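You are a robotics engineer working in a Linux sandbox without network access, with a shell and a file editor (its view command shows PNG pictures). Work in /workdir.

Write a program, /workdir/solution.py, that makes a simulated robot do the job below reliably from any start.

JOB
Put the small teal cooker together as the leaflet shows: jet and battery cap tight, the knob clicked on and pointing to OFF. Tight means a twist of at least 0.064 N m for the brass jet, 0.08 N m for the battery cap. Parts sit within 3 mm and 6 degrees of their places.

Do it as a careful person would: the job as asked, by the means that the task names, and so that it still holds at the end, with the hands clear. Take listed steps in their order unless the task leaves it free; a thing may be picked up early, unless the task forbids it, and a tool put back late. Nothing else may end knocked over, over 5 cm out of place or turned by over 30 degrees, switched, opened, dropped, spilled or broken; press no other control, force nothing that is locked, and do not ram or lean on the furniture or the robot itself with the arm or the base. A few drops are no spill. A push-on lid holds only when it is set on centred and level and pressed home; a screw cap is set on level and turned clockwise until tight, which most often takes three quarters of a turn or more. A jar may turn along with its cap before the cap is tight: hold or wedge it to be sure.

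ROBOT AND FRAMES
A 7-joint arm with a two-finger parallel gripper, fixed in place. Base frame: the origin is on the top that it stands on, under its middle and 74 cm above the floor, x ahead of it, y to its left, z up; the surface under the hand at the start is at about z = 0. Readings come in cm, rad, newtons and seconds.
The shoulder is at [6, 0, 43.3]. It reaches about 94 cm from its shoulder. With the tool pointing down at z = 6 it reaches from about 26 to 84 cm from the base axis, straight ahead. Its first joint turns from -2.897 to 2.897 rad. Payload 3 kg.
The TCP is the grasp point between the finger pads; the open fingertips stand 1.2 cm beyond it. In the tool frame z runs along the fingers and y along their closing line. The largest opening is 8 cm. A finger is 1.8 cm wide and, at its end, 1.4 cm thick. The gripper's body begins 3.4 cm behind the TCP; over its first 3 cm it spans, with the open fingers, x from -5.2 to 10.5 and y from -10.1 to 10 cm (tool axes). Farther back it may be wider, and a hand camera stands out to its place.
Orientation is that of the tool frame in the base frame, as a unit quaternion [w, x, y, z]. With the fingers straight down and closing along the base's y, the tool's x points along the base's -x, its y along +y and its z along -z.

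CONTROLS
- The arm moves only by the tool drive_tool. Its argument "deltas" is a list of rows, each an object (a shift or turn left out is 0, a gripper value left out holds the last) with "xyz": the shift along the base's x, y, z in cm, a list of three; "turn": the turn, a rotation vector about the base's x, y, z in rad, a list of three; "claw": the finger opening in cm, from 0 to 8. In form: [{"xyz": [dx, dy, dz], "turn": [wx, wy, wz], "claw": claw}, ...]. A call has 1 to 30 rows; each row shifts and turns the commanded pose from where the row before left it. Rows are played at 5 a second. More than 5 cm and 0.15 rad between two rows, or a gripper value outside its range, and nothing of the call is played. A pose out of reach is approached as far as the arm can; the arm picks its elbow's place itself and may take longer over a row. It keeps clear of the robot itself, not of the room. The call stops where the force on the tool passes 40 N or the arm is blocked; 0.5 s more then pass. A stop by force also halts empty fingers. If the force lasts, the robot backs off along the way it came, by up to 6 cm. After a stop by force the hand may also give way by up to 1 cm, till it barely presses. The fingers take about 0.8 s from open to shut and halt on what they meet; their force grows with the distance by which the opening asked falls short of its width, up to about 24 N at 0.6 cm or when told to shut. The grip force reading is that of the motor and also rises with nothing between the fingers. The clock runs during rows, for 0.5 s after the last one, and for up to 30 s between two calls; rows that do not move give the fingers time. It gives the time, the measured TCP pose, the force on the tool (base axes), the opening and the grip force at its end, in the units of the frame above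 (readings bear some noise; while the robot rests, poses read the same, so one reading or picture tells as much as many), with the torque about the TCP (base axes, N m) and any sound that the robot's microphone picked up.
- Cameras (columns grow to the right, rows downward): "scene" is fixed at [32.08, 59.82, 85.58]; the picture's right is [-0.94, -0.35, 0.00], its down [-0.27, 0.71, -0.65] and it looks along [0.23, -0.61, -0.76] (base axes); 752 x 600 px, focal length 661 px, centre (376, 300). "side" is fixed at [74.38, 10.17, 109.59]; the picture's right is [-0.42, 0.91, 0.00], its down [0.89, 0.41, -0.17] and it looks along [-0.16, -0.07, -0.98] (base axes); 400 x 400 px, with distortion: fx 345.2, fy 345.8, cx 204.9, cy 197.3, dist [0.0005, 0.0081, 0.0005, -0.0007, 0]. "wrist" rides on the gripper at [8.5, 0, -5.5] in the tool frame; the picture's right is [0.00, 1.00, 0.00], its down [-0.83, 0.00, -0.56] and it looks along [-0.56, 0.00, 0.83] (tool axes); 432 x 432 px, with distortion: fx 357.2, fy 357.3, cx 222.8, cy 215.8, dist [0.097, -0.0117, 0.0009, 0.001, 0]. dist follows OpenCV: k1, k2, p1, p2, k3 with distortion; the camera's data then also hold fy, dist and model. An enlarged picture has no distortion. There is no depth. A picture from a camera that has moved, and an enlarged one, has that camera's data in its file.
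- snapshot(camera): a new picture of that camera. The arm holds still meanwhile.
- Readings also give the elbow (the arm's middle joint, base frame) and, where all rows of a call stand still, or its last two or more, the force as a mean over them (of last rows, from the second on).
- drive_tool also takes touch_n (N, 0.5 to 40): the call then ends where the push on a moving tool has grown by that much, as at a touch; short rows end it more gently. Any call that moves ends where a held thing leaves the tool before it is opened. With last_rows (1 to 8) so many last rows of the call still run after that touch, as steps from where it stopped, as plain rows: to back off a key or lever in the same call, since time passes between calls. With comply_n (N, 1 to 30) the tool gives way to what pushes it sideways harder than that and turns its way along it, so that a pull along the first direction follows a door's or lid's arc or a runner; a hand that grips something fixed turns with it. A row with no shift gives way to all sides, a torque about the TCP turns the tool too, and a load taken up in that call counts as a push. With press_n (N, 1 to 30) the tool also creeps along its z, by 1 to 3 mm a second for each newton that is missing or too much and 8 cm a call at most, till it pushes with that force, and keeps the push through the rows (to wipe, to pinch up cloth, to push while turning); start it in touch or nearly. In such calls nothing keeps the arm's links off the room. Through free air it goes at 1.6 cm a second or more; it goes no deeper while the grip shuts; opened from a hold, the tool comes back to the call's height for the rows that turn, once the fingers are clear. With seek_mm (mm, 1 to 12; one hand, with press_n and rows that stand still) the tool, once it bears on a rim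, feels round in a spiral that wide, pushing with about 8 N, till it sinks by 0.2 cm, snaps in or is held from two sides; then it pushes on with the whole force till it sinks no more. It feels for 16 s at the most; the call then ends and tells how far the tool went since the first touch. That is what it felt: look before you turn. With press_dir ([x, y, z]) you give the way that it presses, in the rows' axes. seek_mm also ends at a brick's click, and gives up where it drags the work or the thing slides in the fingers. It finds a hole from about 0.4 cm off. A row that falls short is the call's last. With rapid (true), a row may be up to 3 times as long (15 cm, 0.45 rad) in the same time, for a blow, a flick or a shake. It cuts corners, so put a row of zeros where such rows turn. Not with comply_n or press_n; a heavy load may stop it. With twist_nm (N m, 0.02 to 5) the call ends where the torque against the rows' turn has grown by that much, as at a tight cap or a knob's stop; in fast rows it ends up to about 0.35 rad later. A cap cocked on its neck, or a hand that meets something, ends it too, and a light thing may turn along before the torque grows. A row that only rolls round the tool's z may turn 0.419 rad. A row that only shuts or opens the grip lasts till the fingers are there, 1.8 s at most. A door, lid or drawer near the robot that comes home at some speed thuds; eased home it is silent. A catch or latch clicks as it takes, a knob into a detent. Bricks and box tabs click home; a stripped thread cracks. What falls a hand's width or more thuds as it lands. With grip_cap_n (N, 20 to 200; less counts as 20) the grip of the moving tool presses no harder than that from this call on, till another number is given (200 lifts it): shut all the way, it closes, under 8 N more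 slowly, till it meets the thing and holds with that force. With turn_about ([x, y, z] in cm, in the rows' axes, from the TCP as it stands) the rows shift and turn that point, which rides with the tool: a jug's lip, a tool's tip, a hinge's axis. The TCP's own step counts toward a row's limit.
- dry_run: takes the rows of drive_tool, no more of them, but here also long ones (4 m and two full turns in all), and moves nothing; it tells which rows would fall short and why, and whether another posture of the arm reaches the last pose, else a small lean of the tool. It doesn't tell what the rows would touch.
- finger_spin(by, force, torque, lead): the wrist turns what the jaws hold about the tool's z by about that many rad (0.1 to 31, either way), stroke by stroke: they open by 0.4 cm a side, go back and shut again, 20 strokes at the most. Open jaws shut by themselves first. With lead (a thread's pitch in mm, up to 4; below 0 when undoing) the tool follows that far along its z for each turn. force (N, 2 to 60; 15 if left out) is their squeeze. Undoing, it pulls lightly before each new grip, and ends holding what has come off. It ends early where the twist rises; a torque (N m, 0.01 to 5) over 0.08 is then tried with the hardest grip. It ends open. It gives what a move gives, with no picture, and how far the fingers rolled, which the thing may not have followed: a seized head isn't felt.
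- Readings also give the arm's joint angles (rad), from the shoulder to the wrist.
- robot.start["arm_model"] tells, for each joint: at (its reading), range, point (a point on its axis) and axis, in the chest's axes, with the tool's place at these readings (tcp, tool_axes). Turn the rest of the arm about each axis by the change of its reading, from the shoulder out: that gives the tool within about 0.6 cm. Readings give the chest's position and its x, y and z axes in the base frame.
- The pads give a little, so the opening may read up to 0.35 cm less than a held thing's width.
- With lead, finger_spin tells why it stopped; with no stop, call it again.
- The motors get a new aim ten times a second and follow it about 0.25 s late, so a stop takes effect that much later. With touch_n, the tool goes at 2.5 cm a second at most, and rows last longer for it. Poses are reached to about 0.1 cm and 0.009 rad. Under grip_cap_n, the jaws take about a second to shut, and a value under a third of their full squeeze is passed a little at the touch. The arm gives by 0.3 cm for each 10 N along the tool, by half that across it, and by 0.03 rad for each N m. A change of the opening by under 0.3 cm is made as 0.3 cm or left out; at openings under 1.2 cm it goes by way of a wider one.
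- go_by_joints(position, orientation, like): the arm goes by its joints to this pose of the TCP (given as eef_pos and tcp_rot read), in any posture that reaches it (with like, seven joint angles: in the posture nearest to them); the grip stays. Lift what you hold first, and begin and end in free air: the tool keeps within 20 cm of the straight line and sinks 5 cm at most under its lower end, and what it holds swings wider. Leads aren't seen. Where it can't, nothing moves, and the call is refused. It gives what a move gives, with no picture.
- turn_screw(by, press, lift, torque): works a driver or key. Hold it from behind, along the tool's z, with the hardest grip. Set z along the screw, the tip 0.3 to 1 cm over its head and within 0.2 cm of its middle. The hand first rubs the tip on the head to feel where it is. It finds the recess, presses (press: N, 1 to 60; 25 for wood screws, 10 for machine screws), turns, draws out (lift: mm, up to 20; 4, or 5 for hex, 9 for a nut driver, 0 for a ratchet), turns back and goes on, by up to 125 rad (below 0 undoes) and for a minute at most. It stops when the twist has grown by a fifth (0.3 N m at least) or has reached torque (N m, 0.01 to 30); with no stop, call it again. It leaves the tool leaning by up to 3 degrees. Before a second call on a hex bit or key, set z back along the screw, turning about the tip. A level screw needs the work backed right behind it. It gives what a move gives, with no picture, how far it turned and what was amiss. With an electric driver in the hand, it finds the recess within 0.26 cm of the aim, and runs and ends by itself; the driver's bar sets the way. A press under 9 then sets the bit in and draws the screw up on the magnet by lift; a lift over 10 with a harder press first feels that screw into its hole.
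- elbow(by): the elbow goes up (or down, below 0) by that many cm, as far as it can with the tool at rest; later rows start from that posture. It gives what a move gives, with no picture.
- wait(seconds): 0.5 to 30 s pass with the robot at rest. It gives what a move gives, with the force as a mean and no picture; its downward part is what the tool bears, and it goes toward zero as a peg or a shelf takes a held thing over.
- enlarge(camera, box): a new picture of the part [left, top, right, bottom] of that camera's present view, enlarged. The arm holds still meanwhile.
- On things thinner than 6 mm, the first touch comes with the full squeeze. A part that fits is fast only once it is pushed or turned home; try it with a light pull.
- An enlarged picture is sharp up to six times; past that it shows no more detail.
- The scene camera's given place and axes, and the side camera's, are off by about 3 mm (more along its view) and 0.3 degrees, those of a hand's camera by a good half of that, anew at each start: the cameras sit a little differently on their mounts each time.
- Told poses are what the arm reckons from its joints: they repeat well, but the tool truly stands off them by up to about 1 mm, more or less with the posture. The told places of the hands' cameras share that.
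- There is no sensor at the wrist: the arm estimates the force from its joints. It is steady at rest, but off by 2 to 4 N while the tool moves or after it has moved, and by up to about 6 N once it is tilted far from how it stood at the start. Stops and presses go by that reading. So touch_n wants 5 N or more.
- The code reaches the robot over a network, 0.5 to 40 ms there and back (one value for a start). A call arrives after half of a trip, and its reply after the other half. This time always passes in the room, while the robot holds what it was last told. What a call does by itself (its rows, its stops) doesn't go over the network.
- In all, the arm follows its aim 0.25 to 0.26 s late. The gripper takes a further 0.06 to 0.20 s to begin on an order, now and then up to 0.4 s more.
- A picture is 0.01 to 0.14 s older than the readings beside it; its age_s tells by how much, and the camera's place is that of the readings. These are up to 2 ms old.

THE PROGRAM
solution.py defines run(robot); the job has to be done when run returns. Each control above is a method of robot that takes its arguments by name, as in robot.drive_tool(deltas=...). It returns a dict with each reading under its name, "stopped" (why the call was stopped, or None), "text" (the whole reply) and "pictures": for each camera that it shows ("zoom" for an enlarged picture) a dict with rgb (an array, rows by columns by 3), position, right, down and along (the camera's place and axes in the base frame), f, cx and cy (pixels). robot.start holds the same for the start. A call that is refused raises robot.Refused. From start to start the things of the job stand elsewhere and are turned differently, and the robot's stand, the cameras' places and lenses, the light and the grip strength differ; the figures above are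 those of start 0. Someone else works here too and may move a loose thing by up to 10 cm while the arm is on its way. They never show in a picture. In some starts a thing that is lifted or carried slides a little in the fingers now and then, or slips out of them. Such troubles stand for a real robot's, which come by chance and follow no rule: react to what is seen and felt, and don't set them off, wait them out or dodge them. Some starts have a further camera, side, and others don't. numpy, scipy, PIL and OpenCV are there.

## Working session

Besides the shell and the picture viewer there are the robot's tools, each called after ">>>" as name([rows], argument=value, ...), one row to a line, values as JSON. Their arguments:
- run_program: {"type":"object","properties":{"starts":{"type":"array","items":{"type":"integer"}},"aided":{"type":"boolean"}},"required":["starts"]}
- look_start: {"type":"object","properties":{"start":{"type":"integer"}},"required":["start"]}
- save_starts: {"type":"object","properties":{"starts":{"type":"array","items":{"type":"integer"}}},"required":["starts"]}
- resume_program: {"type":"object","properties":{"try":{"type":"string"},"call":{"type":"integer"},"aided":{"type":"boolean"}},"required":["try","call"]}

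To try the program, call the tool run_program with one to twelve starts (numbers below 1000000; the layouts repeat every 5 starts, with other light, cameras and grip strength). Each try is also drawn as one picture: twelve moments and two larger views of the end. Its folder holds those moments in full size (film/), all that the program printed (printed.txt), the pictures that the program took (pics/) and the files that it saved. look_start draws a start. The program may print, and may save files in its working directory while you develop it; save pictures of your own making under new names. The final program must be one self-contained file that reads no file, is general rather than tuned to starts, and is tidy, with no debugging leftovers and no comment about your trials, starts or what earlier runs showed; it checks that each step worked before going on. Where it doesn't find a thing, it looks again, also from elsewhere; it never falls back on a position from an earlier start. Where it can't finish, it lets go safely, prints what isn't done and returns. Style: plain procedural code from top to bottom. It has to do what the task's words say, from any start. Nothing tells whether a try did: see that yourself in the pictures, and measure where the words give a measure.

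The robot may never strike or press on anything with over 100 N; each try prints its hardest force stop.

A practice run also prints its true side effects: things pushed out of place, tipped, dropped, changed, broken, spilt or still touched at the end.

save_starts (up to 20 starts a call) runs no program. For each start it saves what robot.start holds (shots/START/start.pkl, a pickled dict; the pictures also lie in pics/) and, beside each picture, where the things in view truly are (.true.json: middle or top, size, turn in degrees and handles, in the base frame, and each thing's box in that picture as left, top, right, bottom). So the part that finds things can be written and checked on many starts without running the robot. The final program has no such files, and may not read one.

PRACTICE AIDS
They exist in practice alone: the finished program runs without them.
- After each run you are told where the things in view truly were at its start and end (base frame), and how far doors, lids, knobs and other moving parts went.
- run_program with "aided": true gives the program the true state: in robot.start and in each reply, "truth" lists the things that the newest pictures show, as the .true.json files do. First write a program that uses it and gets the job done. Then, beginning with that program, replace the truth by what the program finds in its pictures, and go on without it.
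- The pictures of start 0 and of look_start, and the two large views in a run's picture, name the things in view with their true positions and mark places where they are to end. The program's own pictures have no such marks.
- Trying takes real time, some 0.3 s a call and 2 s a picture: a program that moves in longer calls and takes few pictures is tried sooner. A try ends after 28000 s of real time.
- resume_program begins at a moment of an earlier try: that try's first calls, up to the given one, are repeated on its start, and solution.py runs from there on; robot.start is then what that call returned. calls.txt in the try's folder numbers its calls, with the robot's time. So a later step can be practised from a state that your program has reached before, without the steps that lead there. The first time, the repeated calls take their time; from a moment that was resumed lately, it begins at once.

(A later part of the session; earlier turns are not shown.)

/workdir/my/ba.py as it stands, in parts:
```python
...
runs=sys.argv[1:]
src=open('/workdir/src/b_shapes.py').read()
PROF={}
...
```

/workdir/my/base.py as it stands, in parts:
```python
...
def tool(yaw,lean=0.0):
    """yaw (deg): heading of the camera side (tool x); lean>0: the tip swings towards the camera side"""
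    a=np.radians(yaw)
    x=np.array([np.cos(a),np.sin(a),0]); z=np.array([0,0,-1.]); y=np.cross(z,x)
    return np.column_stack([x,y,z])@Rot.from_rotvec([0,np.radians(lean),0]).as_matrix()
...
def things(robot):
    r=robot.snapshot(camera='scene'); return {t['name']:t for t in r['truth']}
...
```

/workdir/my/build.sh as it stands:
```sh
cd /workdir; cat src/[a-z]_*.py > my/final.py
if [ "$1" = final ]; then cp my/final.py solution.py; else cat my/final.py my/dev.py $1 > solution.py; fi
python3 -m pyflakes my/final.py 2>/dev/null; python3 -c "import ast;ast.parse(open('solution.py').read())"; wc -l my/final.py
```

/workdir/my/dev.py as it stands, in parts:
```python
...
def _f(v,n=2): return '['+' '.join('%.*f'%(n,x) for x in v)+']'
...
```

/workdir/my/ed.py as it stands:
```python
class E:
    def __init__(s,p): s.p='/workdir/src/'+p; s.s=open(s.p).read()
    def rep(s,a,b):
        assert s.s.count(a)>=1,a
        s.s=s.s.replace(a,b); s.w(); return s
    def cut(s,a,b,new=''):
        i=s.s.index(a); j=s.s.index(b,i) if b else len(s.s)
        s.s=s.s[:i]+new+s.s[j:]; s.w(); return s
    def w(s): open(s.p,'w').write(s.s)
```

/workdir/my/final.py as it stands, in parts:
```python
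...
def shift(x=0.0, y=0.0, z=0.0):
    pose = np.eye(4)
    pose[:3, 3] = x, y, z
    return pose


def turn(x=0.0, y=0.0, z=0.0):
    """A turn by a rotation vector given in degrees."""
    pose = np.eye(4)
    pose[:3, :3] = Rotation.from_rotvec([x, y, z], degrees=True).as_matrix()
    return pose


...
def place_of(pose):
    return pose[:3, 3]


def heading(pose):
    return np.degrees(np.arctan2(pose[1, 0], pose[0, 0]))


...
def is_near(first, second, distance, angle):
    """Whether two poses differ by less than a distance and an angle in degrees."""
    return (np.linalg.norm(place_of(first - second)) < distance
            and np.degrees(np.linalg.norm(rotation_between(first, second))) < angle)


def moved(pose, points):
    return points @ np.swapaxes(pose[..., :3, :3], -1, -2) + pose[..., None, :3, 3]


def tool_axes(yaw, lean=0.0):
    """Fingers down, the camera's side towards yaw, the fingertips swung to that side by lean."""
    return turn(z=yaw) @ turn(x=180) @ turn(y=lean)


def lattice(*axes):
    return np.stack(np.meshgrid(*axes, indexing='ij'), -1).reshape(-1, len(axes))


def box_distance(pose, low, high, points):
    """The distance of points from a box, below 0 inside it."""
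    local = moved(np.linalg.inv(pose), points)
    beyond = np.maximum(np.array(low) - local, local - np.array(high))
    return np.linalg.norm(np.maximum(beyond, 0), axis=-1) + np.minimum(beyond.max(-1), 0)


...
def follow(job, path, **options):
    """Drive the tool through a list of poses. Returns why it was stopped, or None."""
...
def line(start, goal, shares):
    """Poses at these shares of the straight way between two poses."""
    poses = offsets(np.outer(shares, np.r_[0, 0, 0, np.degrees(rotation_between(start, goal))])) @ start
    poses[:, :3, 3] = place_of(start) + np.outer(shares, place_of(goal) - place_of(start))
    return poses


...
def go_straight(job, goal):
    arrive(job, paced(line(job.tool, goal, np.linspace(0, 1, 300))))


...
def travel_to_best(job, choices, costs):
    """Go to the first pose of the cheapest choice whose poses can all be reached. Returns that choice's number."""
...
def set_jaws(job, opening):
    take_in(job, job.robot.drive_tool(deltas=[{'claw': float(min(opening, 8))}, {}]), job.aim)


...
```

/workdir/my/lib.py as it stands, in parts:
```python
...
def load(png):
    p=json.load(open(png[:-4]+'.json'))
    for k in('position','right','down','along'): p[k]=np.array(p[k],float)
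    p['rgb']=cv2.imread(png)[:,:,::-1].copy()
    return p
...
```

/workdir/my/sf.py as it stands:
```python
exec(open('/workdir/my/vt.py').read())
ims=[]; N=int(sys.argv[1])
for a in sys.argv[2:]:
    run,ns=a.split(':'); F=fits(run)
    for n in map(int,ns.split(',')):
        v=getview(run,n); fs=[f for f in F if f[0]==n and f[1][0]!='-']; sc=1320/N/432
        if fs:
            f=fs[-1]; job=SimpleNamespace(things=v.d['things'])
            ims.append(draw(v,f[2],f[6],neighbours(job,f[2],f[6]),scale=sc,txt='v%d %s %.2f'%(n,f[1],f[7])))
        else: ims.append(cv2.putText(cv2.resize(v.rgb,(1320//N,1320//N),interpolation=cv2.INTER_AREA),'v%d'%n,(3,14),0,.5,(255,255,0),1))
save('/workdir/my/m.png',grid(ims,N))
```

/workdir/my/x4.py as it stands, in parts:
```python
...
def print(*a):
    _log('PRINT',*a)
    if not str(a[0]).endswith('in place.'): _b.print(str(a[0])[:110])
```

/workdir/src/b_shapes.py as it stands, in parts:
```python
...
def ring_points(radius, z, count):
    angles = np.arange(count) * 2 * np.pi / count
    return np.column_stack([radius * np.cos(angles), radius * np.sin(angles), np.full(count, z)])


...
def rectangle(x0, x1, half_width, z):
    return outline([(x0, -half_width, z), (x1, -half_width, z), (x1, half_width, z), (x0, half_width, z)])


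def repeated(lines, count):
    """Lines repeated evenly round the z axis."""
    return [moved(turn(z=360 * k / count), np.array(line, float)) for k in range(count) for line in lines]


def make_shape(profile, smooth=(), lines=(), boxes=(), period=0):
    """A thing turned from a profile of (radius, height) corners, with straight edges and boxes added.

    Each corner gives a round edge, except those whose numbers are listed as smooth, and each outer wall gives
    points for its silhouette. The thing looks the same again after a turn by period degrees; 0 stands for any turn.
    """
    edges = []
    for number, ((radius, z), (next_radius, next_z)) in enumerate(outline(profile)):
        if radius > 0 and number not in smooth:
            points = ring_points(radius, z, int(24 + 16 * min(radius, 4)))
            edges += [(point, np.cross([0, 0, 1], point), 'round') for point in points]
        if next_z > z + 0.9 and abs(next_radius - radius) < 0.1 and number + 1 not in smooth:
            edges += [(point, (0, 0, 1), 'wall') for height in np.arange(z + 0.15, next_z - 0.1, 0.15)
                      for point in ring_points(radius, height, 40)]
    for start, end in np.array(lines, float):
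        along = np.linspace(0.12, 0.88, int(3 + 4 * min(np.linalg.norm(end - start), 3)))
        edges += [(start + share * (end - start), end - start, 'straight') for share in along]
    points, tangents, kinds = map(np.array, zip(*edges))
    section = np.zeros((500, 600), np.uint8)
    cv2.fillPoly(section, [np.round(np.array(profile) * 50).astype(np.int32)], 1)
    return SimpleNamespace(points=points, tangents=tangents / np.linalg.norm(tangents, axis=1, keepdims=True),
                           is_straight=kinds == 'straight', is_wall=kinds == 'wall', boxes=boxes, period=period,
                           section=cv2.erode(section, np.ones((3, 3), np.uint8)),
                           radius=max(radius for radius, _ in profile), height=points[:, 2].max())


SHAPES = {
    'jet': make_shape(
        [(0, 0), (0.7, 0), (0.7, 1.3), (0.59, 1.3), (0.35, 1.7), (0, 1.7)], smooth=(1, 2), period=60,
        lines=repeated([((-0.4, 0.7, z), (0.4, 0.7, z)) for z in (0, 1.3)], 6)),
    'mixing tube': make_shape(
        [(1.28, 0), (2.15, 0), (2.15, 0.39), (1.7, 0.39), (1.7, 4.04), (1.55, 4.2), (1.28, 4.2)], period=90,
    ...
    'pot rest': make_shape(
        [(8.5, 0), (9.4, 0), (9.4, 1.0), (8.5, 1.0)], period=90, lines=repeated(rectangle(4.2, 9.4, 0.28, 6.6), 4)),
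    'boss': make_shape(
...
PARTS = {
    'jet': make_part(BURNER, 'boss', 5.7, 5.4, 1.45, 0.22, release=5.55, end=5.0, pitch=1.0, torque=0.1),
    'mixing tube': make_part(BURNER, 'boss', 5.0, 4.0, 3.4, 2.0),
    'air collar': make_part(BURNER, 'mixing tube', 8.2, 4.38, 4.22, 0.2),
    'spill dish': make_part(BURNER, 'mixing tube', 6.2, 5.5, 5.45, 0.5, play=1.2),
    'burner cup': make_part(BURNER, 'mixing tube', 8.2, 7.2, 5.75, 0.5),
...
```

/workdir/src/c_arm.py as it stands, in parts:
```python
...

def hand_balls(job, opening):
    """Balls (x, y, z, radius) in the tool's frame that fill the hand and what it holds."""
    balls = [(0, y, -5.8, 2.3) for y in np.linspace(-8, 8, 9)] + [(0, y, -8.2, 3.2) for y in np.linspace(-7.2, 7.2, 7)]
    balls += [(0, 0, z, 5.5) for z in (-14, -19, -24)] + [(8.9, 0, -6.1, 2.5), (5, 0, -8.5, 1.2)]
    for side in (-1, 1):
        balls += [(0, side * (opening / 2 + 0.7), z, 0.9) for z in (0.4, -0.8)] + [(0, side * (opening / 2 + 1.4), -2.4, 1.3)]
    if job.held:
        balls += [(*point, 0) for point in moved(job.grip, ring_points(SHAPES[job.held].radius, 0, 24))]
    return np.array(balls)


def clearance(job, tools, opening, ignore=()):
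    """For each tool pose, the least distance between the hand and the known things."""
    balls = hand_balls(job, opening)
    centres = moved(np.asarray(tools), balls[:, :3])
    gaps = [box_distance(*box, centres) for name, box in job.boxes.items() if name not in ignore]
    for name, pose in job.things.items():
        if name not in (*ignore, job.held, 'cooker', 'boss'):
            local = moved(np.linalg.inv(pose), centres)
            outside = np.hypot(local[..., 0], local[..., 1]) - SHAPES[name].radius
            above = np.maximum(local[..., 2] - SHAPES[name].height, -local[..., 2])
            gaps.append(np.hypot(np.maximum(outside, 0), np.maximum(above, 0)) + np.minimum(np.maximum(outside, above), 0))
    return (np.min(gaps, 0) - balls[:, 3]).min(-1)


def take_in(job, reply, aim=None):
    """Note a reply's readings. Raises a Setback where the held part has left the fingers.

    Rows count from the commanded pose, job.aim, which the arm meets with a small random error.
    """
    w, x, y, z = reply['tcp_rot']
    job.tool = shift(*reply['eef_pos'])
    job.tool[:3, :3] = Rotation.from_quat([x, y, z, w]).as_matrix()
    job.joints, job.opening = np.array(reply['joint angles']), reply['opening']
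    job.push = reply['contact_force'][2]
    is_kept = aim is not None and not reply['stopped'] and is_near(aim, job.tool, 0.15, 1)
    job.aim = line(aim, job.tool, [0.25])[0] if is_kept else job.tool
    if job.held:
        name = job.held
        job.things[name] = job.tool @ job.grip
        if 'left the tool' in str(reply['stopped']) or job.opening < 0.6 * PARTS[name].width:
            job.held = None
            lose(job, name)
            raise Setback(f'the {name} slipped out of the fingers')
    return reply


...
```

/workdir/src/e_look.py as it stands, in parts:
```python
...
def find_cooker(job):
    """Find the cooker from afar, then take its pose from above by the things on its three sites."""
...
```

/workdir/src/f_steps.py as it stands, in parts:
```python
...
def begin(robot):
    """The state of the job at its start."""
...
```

```bash
cd /workdir; grep -E "^(22[5-9]|23[0-2]|24[3-9]|250|26[2-7]) " runs/024_start9/log.txt | grep -E " \. " | cut -c1-130; sed -n '215,222p' runs/024_start4/calls.txt | cut -c1-260; python3 -c "
import pickle;d=pickle.load(open('shots/4/start.pkl','rb'));print(d['arm_model']['range'])"; python3 my/sf.py 4 024_start8:14,35,36,37,39,40,41,45
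```

```text
225 356 . drive_tool 13  [22.53 -2.90 9.39] F [-1.3 1.2 -1.6] op 3.39 J [-0.13 0.46 -0.06 2.74 0.10 0.85 -0.04]  
227 357 . drive_tool 3  [21.04 -2.69 6.70] F [-0.5 2.9 -0.6] op 3.39 J [-0.14 0.56 -0.04 2.73 0.12 0.76 -0.05]  
228 360 . drive_tool 9 touch [19.05 -2.12 5.05] F [-0.6 0.8 0.0] op 3.39 J [-0.15 0.62 -0.03 2.76 0.13 0.65 -0.07]  STOP stopped i
230 361 . drive_tool 3 touch [19.03 -2.09 5.10] F [-1.0 0.8 2.4] op 3.39 J [-0.15 0.63 -0.03 2.76 0.13 0.66 -0.07]  STOP stopped i
232 362 . drive_tool 3 touch [19.02 -2.09 5.07] F [-1.6 1.5 2.5] op 3.39 J [-0.15 0.63 -0.03 2.76 0.13 0.66 -0.06]  STOP stopped i
243 372 . drive_tool 5  [22.58 -2.97 9.38] F [-1.8 1.1 -0.9] op 3.39 J [-0.13 0.47 -0.06 2.73 0.11 0.86 -0.04]  
245 373 . drive_tool 3  [21.04 -2.63 6.72] F [-1.3 0.6 -0.9] op 3.39 J [-0.14 0.57 -0.05 2.73 0.12 0.76 -0.06]  
246 375 . drive_tool 9 touch [19.00 -2.06 5.13] F [-0.2 1.4 -1.0] op 3.39 J [-0.14 0.63 -0.03 2.75 0.14 0.68 -0.07]  STOP stopped 
248 377 . drive_tool 3 touch [18.60 -2.04 4.70] F [-1.4 1.0 -0.8] op 3.39 J [-0.14 0.65 -0.03 2.76 0.14 0.65 -0.07]  STOP stopped 
250 378 . drive_tool 1 touch [18.50 -1.92 4.64] F [-0.6 -0.6 1.6] op 3.39 J [-0.14 0.65 -0.03 2.76 0.14 0.64 -0.06]  
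262 387 . drive_tool 5  [22.58 -3.01 9.43] F [-1.6 2.0 -1.5] op 3.39 J [-0.13 0.46 -0.06 2.73 0.10 0.86 -0.04]  
264 389 . drive_tool 3  [21.11 -2.56 6.70] F [-1.6 0.7 -0.6] op 3.39 J [-0.13 0.56 -0.04 2.73 0.12 0.76 -0.05]  
265 391 . drive_tool 9 touch [18.44 -1.89 4.60] F [-1.0 0.8 -1.0] op 3.39 J [-0.14 0.65 -0.03 2.76 0.14 0.64 -0.07]  
267 392 . drive_tool 2  [18.42 -1.91 4.52] F [-0.4 0.3 -0.5] op 1.29 J [-0.15 0.65 -0.02 2.76 0.15 0.64 -0.07]  
215 340.9 s enlarge
216 342.2 s drive_tool
217 344.6 s drive_tool
218 344.6 s enlarge
219 345.8 s drive_tool
220 345.8 s enlarge
221 347.0 s drive_tool
222 348.1 s drive_tool
[[-2.86234, 2.86234], [-1.72788, 1.72788], [-2.86234, 2.86234], [0.10472, 3.03687], [-2.86234, 2.86234], [-0.57596, 3.12414], [-3.64774, 2.07694]]
```

View /workdir/my/m.png

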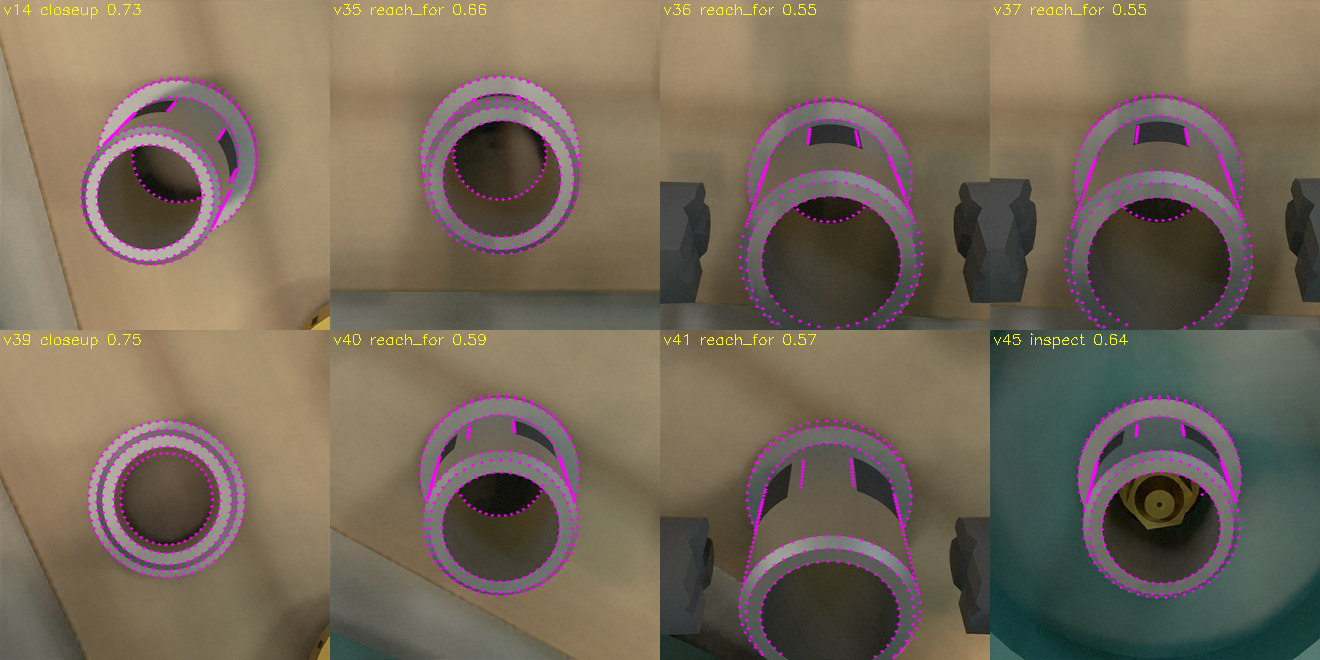

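```bash
cd /workdir; grep -E "knob\||GRIP knob|PRINT Set|HELD knob|held knob" runs/024_start7/log.txt | grep -v " fit " | cut -c1-175;  grep -E "^(30[3-9]|31[0-2]) " runs/024_start7/log.txt | grep " \. " | cut -c1-100; grep -E "knob\|" runs/024_start3/log.txt | grep -v " fit " | cut -c1-175
```

```text
36 36 FIT v22 closeup |knob| s 0.71 [77.14 -18.68 1.00] yaw -134.5 tilt 0.0 d [-0.02 0.01 -0.00] t 0.4 TRUE err [0.04 0.02 0.00] tilt 0 yaw 136.0
301 537 GRIP knob yaw -135 lean 15
302 537 FIT v94 reach_for |knob| s 0.69 [77.17 -18.67 1.00] yaw -134.4 tilt 0.0 d [-0.03 0.01 0.00] t 0.1 TRUE err [0.07 0.03 0.00] tilt 0 yaw 136.0
305 540 FIT v95 reach_for |knob| s 0.66 [77.15 -18.66 1.00] yaw -134.4 tilt 0.0 d [0.01 -0.02 -0.00] t 0.1 TRUE err [0.05 0.04 0.00] tilt 0 yaw 136.0
311 546 FIT v97 measure_grip |knob| s 0.24 [54.51 7.77 9.02] yaw -133.9 tilt 0.3 d [-0.07 0.00 -0.18] t 0.1 TRUE err [0.11 0.07 -0.18] tilt 1 yaw 136.0
312 546 FIT v98 measure_grip |knob| s 0.28 [54.68 7.95 8.30] yaw -134.0 tilt 3.1 d [-0.32 0.00 -0.90] t 0.2 TRUE err [0.28 0.25 -0.80] tilt 1 yaw 136.0
312 546 PRINT Setback: the knob is not seen clearly in the fingers.
317 550 FIT v100 measure_grip |knob| s 0.17 [54.57 7.88 8.97] yaw -134.0 tilt 0.5 d [-0.17 0.00 -0.18] t 0.1 TRUE err [0.07 0.18 -0.23] tilt 1 yaw 136.0
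318 550 FIT v101 measure_grip |knob| s 0.29 [54.70 8.01 8.31] yaw -134.0 tilt 3.0 d [-0.36 0.00 -0.84] t 0.2 TRUE err [0.20 0.31 -0.89] tilt 1 yaw 136.0
318 550 PRINT Setback: the knob is not seen clearly in the fingers.
323 553 FIT v103 measure_grip |knob| s 0.61 [54.53 7.65 9.13] yaw -133.9 tilt 0.5 d [-0.04 0.02 -0.09] t 0.1 TRUE err [0.03 0.05 -0.07] tilt 1 yaw 136.0
323 553 held knob err [-0.01 0.04 0.02] true tilt 1 est tilt 0.2 change [0.00 0.00 0.00]
327 557 FIT v104 measure_grip |knob| s 0.63 [52.49 5.64 8.06] yaw -133.8 tilt 0.8 d [-0.04 0.02 -0.08] t 0.1 TRUE err [0.09 0.04 -0.04] tilt 0 yaw 136.0
327 557 held knob err [0.04 0.03 0.04] true tilt 0 est tilt 0.2 change [0.00 0.00 0.00]
329 560 FIT v105 measure_grip |knob| s 0.67 [52.36 5.63 7.24] yaw -133.9 tilt 0.6 d [-0.01 0.02 -0.02] t 0.1 TRUE err [0.06 0.03 -0.06] tilt 0 yaw 136.0
329 560 held knob err [0.04 0.03 -0.04] true tilt 0 est tilt 0.3 change [0.00 0.00 0.00]
334 564 FIT v106 inspect |knob| s 0.69 [52.41 5.59 7.29] yaw -128.7 tilt 0.1 d [0.02 0.00 -0.01] t 0.2 TRUE err [0.01 -0.01 -0.01] tilt 0 yaw 141.0
337 568 FIT v107 inspect |knob| s 0.64 [52.37 5.58 7.29] yaw -128.3 tilt 0.0 d [0.05 -0.02 -0.01] t 0.3 TRUE err [-0.03 -0.02 -0.01] tilt 0 yaw 141.0
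337 568 PRINT Setback: the knob does not lie as it should.
341 574 GRIP knob yaw -128 lean 15
342 574 FIT v108 reach_for |knob| s 0.70 [52.42 5.60 7.30] yaw -128.8 tilt 0.0 d [-0.05 0.02 -0.00] t 0.2 TRUE err [0.02 0.00 -0.00] tilt 0 yaw 141.0
345 578 FIT v109 reach_for |knob| s 0.68 [52.43 5.60 7.30] yaw -128.7 tilt 0.0 d [-0.00 0.00 -0.00] t 0.2 TRUE err [0.03 0.00 -0.00] tilt 0 yaw 141.0
351 582 FIT v111 measure_grip |knob| s 0.65 [54.50 7.73 9.13] yaw -133.5 tilt 0.5 d [-0.04 0.03 -0.08] t 0.1 TRUE err [0.10 0.03 -0.07] tilt 0 yaw 137.0
351 582 held knob err [0.05 0.01 0.01] true tilt 0 est tilt 0.3 change [-0.00 -0.00 0.00]
355 586 FIT v112 measure_grip |knob| s 0.71 [52.47 5.59 8.07] yaw -134.0 tilt 0.7 d [-0.01 0.01 -0.07] t 0.1 TRUE err [0.07 -0.01 -0.03] tilt 0 yaw 136.0
355 586 held knob err [0.05 -0.01 0.04] true tilt 0 est tilt 0.2 change [-0.00 -0.00 0.00]
357 590 FIT v113 measure_grip |knob| s 0.71 [52.38 5.60 7.22] yaw -134.0 tilt 0.8 d [-0.02 0.01 -0.07] t 0.1 TRUE err [0.08 -0.00 -0.08] tilt 0 yaw 136.0
357 590 held knob err [0.06 -0.01 -0.01] true tilt 0 est tilt 0.2 change [-0.00 -0.00 0.00]
362 594 FIT v114 inspect |knob| s 0.70 [52.35 5.56 7.35] yaw -133.6 tilt 0.3 d [0.08 -0.00 0.05] t 0.2 TRUE err [0.05 -0.04 0.05] tilt 0 yaw 136.0
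379 610 FIT v115 inspect |knob| s 0.71 [52.40 5.58 7.18] yaw -134.0 tilt 0.2 d [-0.00 0.01 -0.10] t 0.3 TRUE err [0.10 -0.02 -0.02] tilt 0 yaw 136.0
303 538 . drive_tool 3  [77.71 -18.06 7.18] F [0.7 0.6 1.3] op 3.27 J [-0.20 1.26 -0.01 0.96 -0.23 1
304 540 . drive_tool 9 touch [77.14 -18.67 3.87] F [0.6 0.1 0.4] op 3.27 J [-0.20 1.33 -0.01 0.92 -0
306 542 . drive_tool 2  [77.15 -18.67 3.89] F [1.0 0.0 0.7] op 1.23 J [-0.20 1.33 -0.01 0.92 -0.23 1
307 543 . drive_tool 4  [77.15 -18.68 8.39] F [-0.8 0.2 -1.4] op 1.23 J [-0.20 1.20 -0.01 1.03 -0.23
309 546 . drive_tool 12  [54.46 7.72 12.09] F [1.7 -0.7 -0.9] op 1.23 J [0.13 0.52 0.05 2.23 -0.30 0
37 35 FIT v23 closeup |knob| s 0.73 [77.64 -19.57 1.00] yaw -136.3 tilt 0.0 d [0.03 0.01 -0.00] t 0.6 TRUE err [0.04 0.03 -0.00] tilt 0 yaw 134.0
296 537 FIT v92 reach_for |knob| s 0.68 [77.71 -19.63 1.00] yaw -136.1 tilt 0.0 d [-0.01 0.09 0.00] t 0.2 TRUE err [0.01 -0.03 -0.00] tilt 0 yaw 134.0
299 541 FIT v93 reach_for |knob| s 0.66 [77.74 -19.64 1.00] yaw -136.2 tilt 0.0 d [-0.02 0.03 0.00] t 0.1 TRUE err [0.04 -0.04 -0.00] tilt 0 yaw 134.0
305 547 FIT v95 measure_grip |knob| s 0.19 [54.36 9.72 8.93] yaw -130.5 tilt 0.2 d [-0.11 0.00 -0.21] t 0.1 TRUE err [0.16 0.12 -0.27] tilt 1 yaw 140.0
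306 547 FIT v96 measure_grip |knob| s 0.33 [54.43 9.80 8.48] yaw -130.5 tilt 3.2 d [-0.21 0.00 -0.66] t 0.2 TRUE err [0.23 0.20 -0.72] tilt 1 yaw 140.0
310 552 FIT v97 measure_grip |knob| s 0.56 [52.27 7.39 7.86] yaw -130.2 tilt 1.5 d [0.03 0.02 0.17] t 0.1 TRUE err [0.27 0.19 -0.14] tilt 3 yaw 140.0
312 556 FIT v98 measure_grip |knob| s 0.52 [52.31 7.46 7.15] yaw -130.6 tilt 1.8 d [0.06 0.02 0.26] t 0.1 TRUE err [0.21 0.06 -0.05] tilt 3 yaw 140.0
317 560 FIT v99 inspect |knob| s 0.70 [52.22 7.43 7.33] yaw -129.4 tilt 0.1 d [0.00 0.00 0.03] t 0.4 TRUE err [0.12 0.03 0.03] tilt 0 yaw 140.0
334 575 FIT v100 inspect |knob| s 0.70 [52.21 7.43 7.19] yaw -129.8 tilt 0.3 d [0.03 -0.01 -0.11] t 0.3 TRUE err [0.11 0.03 -0.01] tilt 0 yaw 140.0
```

```bash
cd /workdir; python3 my/sf.py 4 024_start7:95,97,100,103,104,106 024_start3:95,96
```

```text
(no output)
```

View /workdir/my/m.png

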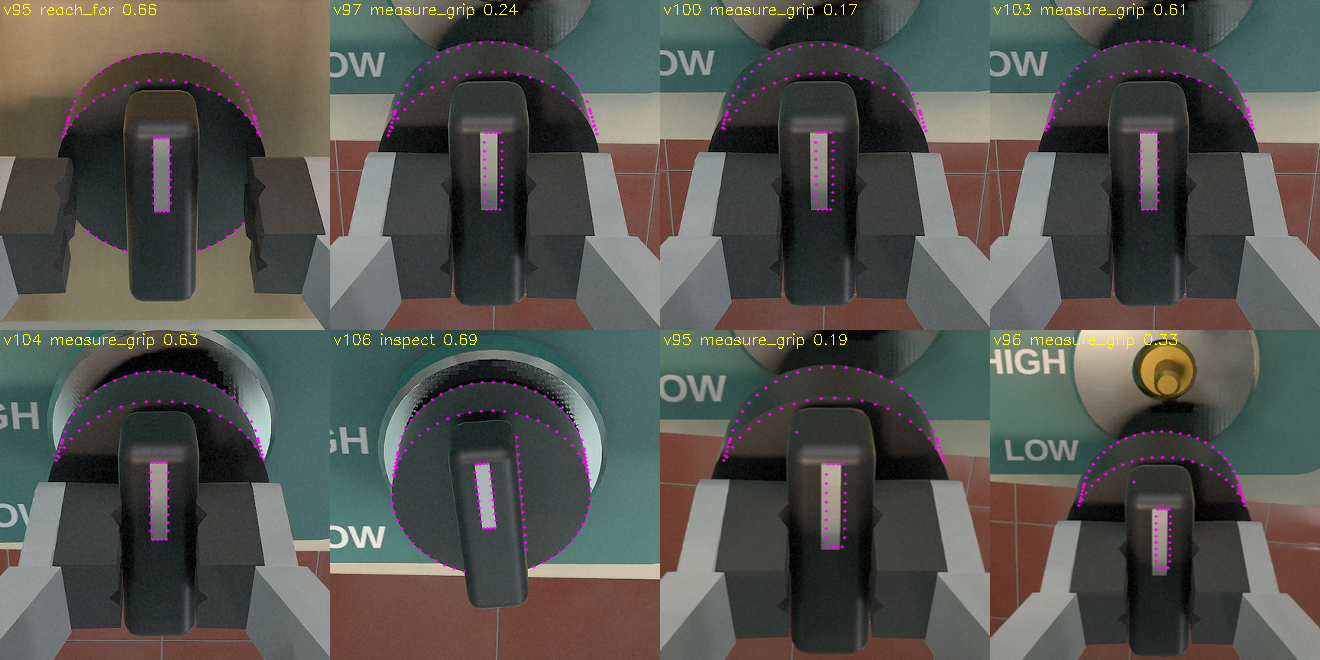

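```bash
cd /workdir; for s in 4 9; do grep -E "closeup \|battery cap|reach_for \|battery cap" runs/024_start$s/log.txt | cut -c1-175; done; grep -E "^(12[7-9]|13[0-9]) " runs/024_start12/log.txt | grep -vE " fit " | cut -c1-215 | sed 's/J \[[^]]*\]//'; grep -E "^(34[1-9]|35[0-1]) " runs/024_start2/log.txt | grep -vE " fit " | cut -c1-215 | sed 's/J \[[^]]*\]//'
```

```text
29 24 FIT v16 closeup |battery cap| s 0.56 [25.16 -1.91 1.00] yaw -0.0 tilt 0.0 d [0.03 -0.09 -0.00] t 0.1 TRUE err [-0.04 -0.11 -0.00] tilt 0 yaw 91.0
229 353 FIT v75 closeup |battery cap| s 0.60 [24.61 -1.55 1.00] yaw 0.0 tilt 0.0 d [0.03 -0.10 0.00] t 0.1 TRUE err [0.01 -0.05 0.00] tilt 0 yaw 91.0
257 387 FIT v83 reach_for |battery cap| s 0.61 [23.96 -0.95 1.00] yaw -180.0 tilt 0.0 d [0.65 -0.60 0.00] t 0.1 TRUE err [-0.04 0.05 0.00] tilt 0 yaw 90.0
260 391 FIT v84 reach_for |battery cap| s 0.46 [23.93 -0.97 1.00] yaw -180.0 tilt 0.0 d [0.03 0.03 0.00] t 0.1 TRUE err [-0.07 0.03 0.00] tilt 0 yaw 90.0
281 414 FIT v90 reach_for |battery cap| s 0.53 [40.42 -46.34 7.19] yaw 133.8 tilt 0.4 d [-0.02 -0.01 0.00] t 0.2 TRUE err [0.02 -0.04 -0.01] tilt 0 yaw 44.0
284 418 FIT v91 reach_for |battery cap| s 0.40 [40.48 -46.29 7.19] yaw 133.8 tilt 0.0 d [-0.01 -0.08 0.00] t 0.1 TRUE err [0.08 0.01 -0.01] tilt 0 yaw 44.0
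28 22 FIT v16 closeup |battery cap| s 0.44 [25.18 -1.73 1.00] yaw 0.0 tilt 0.0 d [-0.06 -0.08 0.00] t 0.1 TRUE err [-0.02 0.07 0.00] tilt 0 yaw 91.0
258 384 FIT v83 closeup |battery cap| s 0.49 [23.89 -1.22 1.00] yaw 0.0 tilt 0.0 d [0.07 -0.02 0.00] t 0.1 TRUE err [0.09 0.08 0.00] tilt 0 yaw 89.0
286 417 FIT v91 reach_for |battery cap| s 0.58 [23.80 -1.26 1.00] yaw -180.0 tilt 0.0 d [0.09 0.04 0.00] t 0.1 TRUE err [0.10 -0.06 0.00] tilt 0 yaw 89.0
289 421 FIT v92 reach_for |battery cap| s 0.46 [23.79 -1.29 1.00] yaw -180.0 tilt 0.0 d [0.01 0.03 0.00] t 0.1 TRUE err [0.09 -0.09 0.00] tilt 0 yaw 89.0
310 446 FIT v98 reach_for |battery cap| s 0.46 [40.41 -46.42 7.21] yaw 133.6 tilt 0.7 d [-0.10 0.01 0.00] t 0.1 TRUE err [0.01 -0.12 0.01] tilt 0 yaw 42.0
313 449 FIT v99 reach_for |battery cap| s 0.33 [40.39 -46.37 7.21] yaw 133.6 tilt 0.0 d [0.05 -0.02 -0.00] t 0.2 TRUE err [-0.01 -0.07 0.01] tilt 0 yaw 42.0
127 239 . drive_tool 2  [27.61 5.01 3.04] F [1.9 -0.2 1.9] op 5.43   
128 240 . drive_tool 4  [27.55 5.03 7.53] F [2.5 0.2 -1.1] op 5.43   
128 240 > set_down spill dish
130 242 . drive_tool 10  [35.00 2.11 11.96] F [1.2 0.3 0.7] op 0.0   STOP stopped in row 5: the held thing left the tool; the commanded pose is 
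130 242 PRINT Setback: the spill dish slipped out of the fingers.
131 244 . drive_tool 3  [34.99 2.11 11.95] F [1.0 0.5 0.8] op 0.0   
131 244 > fit_part spill dish
131 244 > search
133 245 . drive_tool 5  [38.88 2.43 21.67] F [1.4 -1.1 0.1] op 0.0   
135 245 FIT v49 closeup |spill dish| s 0.66 [28.97 4.55 1.01] yaw 0.0 tilt 0.0 d [0.00 -0.02 0.00] t 0.1 TRUE err [-0.03 0.05 0.01] tilt 0 yaw 137.0
135 245 > pick_up spill dish
136 249 . drive_tool 2  [38.88 2.42 21.67] F [1.3 -1.2 0.3] op 6.7   
136 249 > hover_over spill dish
138 250 . drive_tool 6  [31.51 3.84 9.39] F [2.1 0.8 1.7] op 6.7   
138 250 GRIP spill dish yaw 165 lean 28
139 250 FIT v50 reach_for |spill dish| s 0.65 [28.96 4.53 1.01] yaw 165.0 tilt 0.0 d [0.00 0.03 0.00] t 0.2 TRUE err [-0.04 0.03 0.01] tilt 0 yaw 137.0
341 570 . drive_tool 9 touch [62.05 -27.30 7.33] F [0.0 0.5 0.6] op 2.64   
342 570 FIT v101 reach_for |pot rest| s 0.54 [65.84 -30.99 1.00] yaw 135.7 tilt 0.0 d [-0.11 0.04 0.00] t 0.1 TRUE err [-0.06 -0.09 -0.00] tilt 0 yaw 136.0
343 571 . drive_tool 2  [62.04 -27.35 7.33] F [-2.2 1.3 0.5] op 0.59   
344 572 . drive_tool 4  [62.12 -27.40 11.89] F [1.1 1.0 -0.6] op 0.0   STOP stopped in row 4: the held thing left the tool; the commanded pose is 
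344 572 PRINT Setback: the pot rest slipped out of the fingers.
345 573 . drive_tool 3  [62.13 -27.40 11.88] F [1.1 1.0 -0.7] op 0.0   
345 573 > fit_part pot rest
345 573 > search
347 575 . drive_tool 6  [63.73 -29.98 21.93] F [0.1 1.7 -0.8] op 0.0   
349 575 FIT v103 closeup |pot rest| s 0.52 [65.05 -30.45 1.01] yaw -44.4 tilt 0.0 d [0.00 -0.00 0.00] t 0.2 TRUE err [-0.15 -0.05 0.01] tilt 0 yaw 136.0
349 575 > pick_up pot rest
350 577 . drive_tool 2  [63.75 -29.98 21.93] F [0.2 1.7 -0.7] op 2.6   
350 577 > hover_over pot rest
```

```bash
cd /workdir; cat > my/x5.py <<'EOF'

def _run(robot):
    job=begin(robot); find_cooker(job); set_jaws(job,0.0)
    tip=moved(job.things['stem'],np.array([[0,0,2.1]]))[0]
    for yaw,lean,backs,ys in ((200,65,(2,3,4,5,6,7,8.5,10),(0,)),(200,65,(4,5.5,7),(-2.5,-5,-8,2.5,5)),(200,40,(3,4,5,6),(0,))):
        for y in ys:
            out=[]
            for back in backs:
                R=tool_axes(yaw,lean)
                goal=shift(*tip)@turn(z=yaw)@shift(back,y,0)@turn(z=-yaw)@R
                top=shift(z=4.0)@goal; low=shift(z=-0.55)@goal
                if not is_near(job.tool,top,30,5):
                    try: travel_to_best(job,[[shift(z=3)@top]],[0])
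                    except Setback as e: _b.print('no way',yaw,lean,back,y); continue
                go_straight(job,shift(z=top[2,3]-job.tool[2,3])@job.tool); go_straight(job,top)
                hit=follow(job,line(job.tool,low,np.arange(1,24)/23),touch_n=7)
                p=moved(np.linalg.inv(job.tool),tip[None])[0]
                out.append(('' if hit else '~')+_f(p,1))
            _b.print(lean,y,' '.join(out))
EOF
sh my/build.sh my/x5.py
```

```text
1142 my/final.py
```

>>> run_program(starts=[0])

```text
start 0: the program ran to its end; ended at 189 s after 94 calls; force stops 0; side effects: sv body is still touched; picture: runs/025_start0/film.png
truly, at the start (base frame, cm): small teal cooker middle [49.9, -8.3, 4.2], turned 136.0 degrees; mixing tube middle [39.9, 11.6, 3.1], turned 138.0 degrees; copper air collar middle [33.7, 16.9, 1.7], turned 138.0 degrees; spill dish middle [27.7, 5.4, 1.8], turned 138.0 degrees; burner cup middle [26.2, 22.3, 2.1], turned 138.0 degrees; brass flame ring middle [42.1, 19.8, 1.9], turned 138.0 degrees; black burner disc middle [35.0, 25.9, 1.7], turned 138.0 degrees; black pot rest middle [65.6, -31.6, 4.3], turned 135.0 degrees; spark battery middle [15.4, 11.0, 3.5], turned 138.0 degrees; chrome dial ring middle [83.0, -25.7, 1.5], turned 135.0 degrees; brass jet middle [71.0, -13.7, 1.9], turned 135.0 degrees; battery cap middle [20.0, 16.0, 2.4], turned 138.0 degrees; pointer knob middle [76.9, -19.6, 2.3], turned 135.0 degrees; cooker leaflet middle [29.3, -29.4, 13.3], turned 132.0 degrees
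truly, at the end (base frame, cm): small teal cooker middle [49.9, -8.3, 4.2], turned 136.0 degrees; mixing tube middle [39.9, 11.6, 3.1], turned 138.0 degrees; copper air collar middle [33.7, 16.9, 1.7], turned 138.0 degrees; spill dish middle [27.7, 5.4, 1.8], turned 138.0 degrees; burner cup middle [26.2, 22.3, 2.1], turned 138.0 degrees; brass flame ring middle [42.1, 19.8, 1.9], turned 138.0 degrees; black burner disc middle [35.0, 25.9, 1.7], turned 138.0 degrees; black pot rest middle [65.6, -31.6, 4.3], turned 135.0 degrees; spark battery middle [15.4, 11.0, 3.5], turned 138.0 degrees; chrome dial ring middle [83.0, -25.7, 1.5], turned 135.0 degrees; brass jet middle [71.0, -13.7, 1.9], turned 135.0 degrees; battery cap middle [20.0, 16.0, 2.4], turned 138.0 degrees; pointer knob middle [76.9, -19.6, 2.3], turned 135.0 degrees; cooker parts board middle [30.0, 14.0, 1.1], turned 138.0 degrees; cooker leaflet middle [29.3, -29.4, 13.3], turned 132.0 degrees; cooker parts board middle [69.4, -27.7, 0.5], turned 135.0 degrees
65 0 [-1.5 -0.1 -1.6] [-1.9 0.0 -2.4] [-2.3 -0.0 -3.4] [-2.7 0.0 -4.2] [-5.1 -0.1 -4.3] [-5.3 -0.0 -5.2] [-5.3 0.0 -7.0] [-5.3 0.1 -8.4]
65 -2.5 [-2.4 -2.5 -3.4] [-2.9 -2.5 -4.6] [-3.6 -2.6 -6.1]
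65 -5 [-2.4 -5.0 -3.4] [-3.0 -4.9 -4.6] [-3.6 -5.0 -6.0]
65 -8 [-1.7 -8.0 -3.7] [-2.1 -8.0 -5.1] ~[-2.3 -8.0 -6.6]
65 2.5 [-2.4 2.5 -3.3] [-3.0 2.6 -4.7] [-4.3 2.5 -5.8]
65 5 [-2.3 4.9 -3.3] [-3.0 5.0 -4.7] [-3.6 5.0 -6.1]
40 0 ~[-2.0 0.0 -2.3] ~[-2.7 -0.0 -2.9] ~[-3.5 -0.1 -3.7] ~[-4.2 -0.1 -4.3]
```

```bash
cd /workdir; cat > my/x5.py <<'EOF'

def _run(robot):
    job=begin(robot); find_cooker(job); set_jaws(job,0.0)
    tip=moved(job.things['stem'],np.array([[0,0,2.1]]))[0]
    yaw=heading(job.things['cooker'])+90
    for lean,backs,ys,deep in ((0,(-5.2,-6,-7,-8,-9,-10,-11),(0,),-6.7),(0,(-7.5,-9),(-3,-2,2,3),-6.7)):
        for y in ys:
            out=[]
            for back in backs:
                goal=shift(*tip)@turn(z=yaw)@shift(back,y,0)@turn(z=-yaw)@tool_axes(yaw,lean)
                top=shift(z=-1.5)@goal; low=shift(z=deep)@goal
                if not is_near(job.tool,top,12,5): travel_to_best(job,[[shift(z=5)@top]],[0]); go_straight(job,top)
                go_straight(job,shift(z=top[2,3]-job.tool[2,3])@job.tool); go_straight(job,top)
                hit=follow(job,line(job.tool,low,np.arange(1,27)/26),touch_n=7)
                p=moved(np.linalg.inv(job.tool),tip[None])[0]
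                out.append(('' if hit else '~')+_f(p,1))
            _b.print(lean,y,' '.join(out))
    go_straight(job,shift(z=12)@job.tool)
    for yaw,lean,backs,ys in ((200,65,(5.3,5.6,6.5,8),(0,)),(200,65,(6.5,8),(-2,-1.2,1.2,2))):
        for y in ys:
            out=[]
            for back in backs:
                R=tool_axes(yaw,lean)
                goal=shift(*tip)@turn(z=yaw)@shift(back,y,0)@turn(z=-yaw)@R
                top=shift(z=4.0)@goal; low=shift(z=-0.55)@goal
                if not is_near(job.tool,top,30,5): travel_to_best(job,[[shift(z=3)@top]],[0])
                go_straight(job,shift(z=top[2,3]-job.tool[2,3])@job.tool); go_straight(job,top)
                hit=follow(job,line(job.tool,low,np.arange(1,24)/23),touch_n=7)
                p=moved(np.linalg.inv(job.tool),tip[None])[0]
                out.append(('' if hit else '~')+_f(p,1))
            _b.print(lean,y,' '.join(out))
EOF
sh my/build.sh my/x5.py
```

```text
1142 my/final.py
```

>>> run_program(starts=[0])

```text
start 0: the program ran to its end; ended at 200 s after 96 calls; force stops 0; side effects: sv body is still touched; picture: runs/026_start0/film.png
truly, at the start (base frame, cm): small teal cooker middle [49.9, -8.3, 4.2], turned 136.0 degrees; mixing tube middle [39.9, 11.6, 3.1], turned 138.0 degrees; copper air collar middle [33.7, 16.9, 1.7], turned 138.0 degrees; spill dish middle [27.7, 5.4, 1.8], turned 138.0 degrees; burner cup middle [26.2, 22.3, 2.1], turned 138.0 degrees; brass flame ring middle [42.1, 19.8, 1.9], turned 138.0 degrees; black burner disc middle [35.0, 25.9, 1.7], turned 138.0 degrees; black pot rest middle [65.6, -31.6, 4.3], turned 135.0 degrees; spark battery middle [15.4, 11.0, 3.5], turned 138.0 degrees; chrome dial ring middle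 [83.0, -25.7, 1.5], turned 135.0 degrees; brass jet middle [71.0, -13.7, 1.9], turned 135.0 degrees; battery cap middle [20.0, 16.0, 2.4], turned 138.0 degrees; pointer knob middle [76.9, -19.6, 2.3], turned 135.0 degrees; cooker leaflet middle [29.3, -29.4, 13.3], turned 132.0 degrees
truly, at the end (base frame, cm): small teal cooker middle [49.9, -8.3, 4.2], turned 136.0 degrees; mixing tube middle [39.9, 11.6, 3.1], turned 138.0 degrees; copper air collar middle [33.7, 16.9, 1.7], turned 138.0 degrees; spill dish middle [27.7, 5.4, 1.8], turned 138.0 degrees; burner cup middle [26.2, 22.3, 2.1], turned 138.0 degrees; brass flame ring middle [42.1, 19.8, 1.9], turned 138.0 degrees; black burner disc middle [35.0, 25.9, 1.7], turned 138.0 degrees; black pot rest middle [65.6, -31.6, 4.3], turned 135.0 degrees; spark battery middle [15.4, 11.0, 3.5], turned 138.0 degrees; chrome dial ring middle [83.0, -25.7, 1.5], turned 135.0 degrees; brass jet middle [71.0, -13.7, 1.9], turned 135.0 degrees; battery cap middle [20.0, 16.0, 2.4], turned 138.0 degrees; pointer knob middle [76.9, -19.6, 2.3], turned 135.0 degrees; cooker parts board middle [30.0, 14.0, 1.1], turned 138.0 degrees; cooker leaflet middle [29.3, -29.4, 13.3], turned 132.0 degrees; cooker parts board middle [69.4, -27.7, 0.5], turned 135.0 degrees
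0 0 [5.4 0.1 -6.1] ~[5.9 0.0 -6.6] [7.1 -0.0 -6.3] [8.0 0.1 -5.7] [9.0 -0.0 -5.0] [10.1 -0.0 -5.6] ~[11.0 -0.1 -6.8]
0 -3 ~[7.5 -2.9 -6.7] ~[9.0 -3.0 -6.7]
0 -2 ~[7.6 -1.9 -6.7] ~[9.0 -1.9 -6.7]
0 2 ~[7.6 2.0 -6.7] [9.1 1.9 -6.1]
0 3 ~[7.5 3.0 -6.8] ~[9.0 3.1 -6.6]
65 0 [-3.0 0.0 -4.3] [-3.6 0.0 -4.3] [-5.3 0.0 -4.7] [-5.3 0.1 -6.3]
65 -2 [-4.2 -2.1 -5.2] [-4.3 -1.9 -6.7]
65 -1.2 [-5.3 -1.2 -4.8] [-5.3 -1.2 -6.3]
65 1.2 [-5.3 1.1 -4.7] [-5.3 1.2 -6.4]
65 2 [-5.3 2.0 -4.6] [-5.2 2.1 -6.4]
```

```bash
cd /workdir
cd my; cat > e.py <<'EOF'
from ed import E
b=E('b_shapes.py')
b.rep("""                           radius=max(radius for radius, _ in profile), height=points[:, 2].max())""",
"""                           bore=np.min(profile, 0)[0], radius=np.max(profile, 0)[0], shoulder=np.max(profile, 0)[1],
                           height=points[:, 2].max())""")
b.rep("""        [(8.5, 0), (9.4, 0), (9.4, 1.0), (8.5, 1.0)], period=90, lines=repeated(rectangle(4.2, 9.4, 0.28, 6.6), 4)),""",
"""        [(8.5, 0), (9.4, 0), (9.4, 1.0), (8.5, 1.0)], period=90, lines=repeated(rectangle(4.2, 9.4, 0.28, 6.6), 4),
        boxes=np.sort(repeated([((4.2, -0.25, 5.6), (9.4, 0.25, 6.5)), ((8.5, -0.25, 1), (9.4, 0.25, 6.5))], 4), 1)),""")
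c=E('c_arm.py')
c.cut("def hand_balls","def take_in",'''def hand_balls(job, opening):
    """Balls (x, y, z, radius) in the tool's frame that fill the hand, its camera and what it holds."""
    pads, knuckles = np.array([-1, 1]) * (opening / 2 + 0.7), np.array([-1, 1]) * (opening / 2 + 1.4)
    balls = [lattice([0], pads, [0.4, -0.8], [0.9]), lattice([0], knuckles, [-2.4], [1.3]),
             lattice([-1.4, 0, 1.4], np.arange(-6, 7), [-4.2], [0.8]), lattice([-0.8, 0.8], np.arange(-9.4, 9.5, 0.94), [-4.3], [0.8]),
             lattice([-1.5, 1.5], np.arange(-6, 7, 2), [-6.2], [1.7]), lattice([0], [-8.2, 8.2], [-6.2], [2.1]),
             lattice([0], np.linspace(-7.2, 7.2, 7), [-8.2], [3.2]), lattice([-4.3, -3], [-1, 1], [-5.3, -7, -8.5], [1]),
             lattice([0], [0], [-14, -19, -24], [5.5]), [(8.8, 0, -7, 2.3), (5, 0, -8.5, 1.2)]]
    if job.held:
        shape = SHAPES[job.held]
        rims = np.vstack([ring_points(shape.radius, z, 24) for z in (0, shape.shoulder)])
        balls.append(np.pad(moved(job.grip, rims), ((0, 0), (0, 1))))
    return np.vstack(balls)


def clearance(job, tools, opening, ignore=()):
    """For each tool pose, the least distance between the hand and the known things."""
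    balls = hand_balls(job, opening)
    centres = moved(np.asarray(tools), balls[:, :3])
    gaps = [box_distance(*box, centres) for name, box in job.boxes.items() if name not in ignore]
    for name, pose in job.things.items():
        if name not in (*ignore, job.held, 'cooker', 'boss'):
            shape, local = SHAPES[name], moved(np.linalg.inv(pose), centres)
            radii = np.hypot(local[..., 0], local[..., 1])
            outside = np.maximum(radii - shape.radius, shape.bore - radii)
            above = np.maximum(local[..., 2] - shape.shoulder, -local[..., 2])
            gaps.append(np.hypot(outside.clip(min=0), above.clip(min=0)) + np.maximum(outside, above).clip(max=0))
            gaps += [box_distance(pose, *box, centres) for box in shape.boxes]
    return (np.min(gaps, 0) - balls[:, 3]).min(-1)


''')
EOF
python3 e.py; cat > feas.py <<'EOF'
exec(open('/workdir/my/vt.py').read())
import copy
def getjob(run,k=0):
    fs=sorted(glob.glob(f'/workdir/runs/{run}/job_*.pkl'),key=lambda f:int(f.split('_')[-1][:-4]))
    return SimpleNamespace(**pickle.load(open(fs[k],'rb')))
EOF
cat > feas1.py <<'EOF'
exec(open('/workdir/my/feas.py').read())
for run in ('024_start10','024_start1','024_start2','024_start3','024_start4'):
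    job=getjob(run); inv=np.linalg.inv(job.things['cooker'])
    print(run,' '.join('%s(%.0f,%.0f)'%(n.split()[-1][:4],*place_of(inv@job.things[n])[:2]) for n in PARTS))
EOF
python3 feas1.py; python3 - <<'EOF'
import json,glob
for s in range(5):
    for f in glob.glob(f'/workdir/shots/{s}/pics/*scene.true.json'):
        d=json.load(open(f)); d=d if isinstance(d,list) else d.get('things',d)
        print([(t['centre'],t['size'],t['yaw']) for t in d if 'board' in t['name']])
EOF
```

```text
024_start10 jet(-19,-13) tube(21,-9) coll(29,-9) dish(26,4) cup(38,-7) ring(25,-17) disc(35,-16) batt(38,8) cap(39,2) ring(-36,-13) knob(-27,-13) rest(-27,4)
024_start1 jet(-19,-14) tube(19,-7) coll(28,-6) dish(24,6) cup(37,-5) ring(24,-14) disc(33,-13) batt(36,11) cap(37,4) ring(-36,-15) knob(-27,-15) rest(-28,2)
024_start2 jet(-19,-14) tube(20,-9) coll(28,-9) dish(25,4) cup(37,-7) ring(24,-17) disc(34,-16) batt(37,8) cap(38,2) ring(-36,-13) knob(-28,-14) rest(-28,3)
024_start3 jet(-21,-11) tube(19,-8) coll(27,-9) dish(26,4) cup(37,-9) ring(22,-16) disc(32,-17) batt(39,6) cap(38,-0) ring(-38,-9) knob(-30,-10) rest(-29,7)
024_start4 jet(-19,-14) tube(20,-8) coll(28,-8) dish(24,5) cup(37,-6) ring(24,-16) disc(33,-15) batt(37,9) cap(37,2) ring(-36,-14) knob(-27,-14) rest(-28,3)
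[]
[([29.1, -11.9, 1.1], [26.0, 33.0, 2.2], 90.0)]
[([29.9, 13.7, 1.1], [26.0, 33.0, 2.2], 139.0)]
[]
[([30.5, -10.5, 1.1], [26.0, 33.0, 2.2], 91.0)]
```

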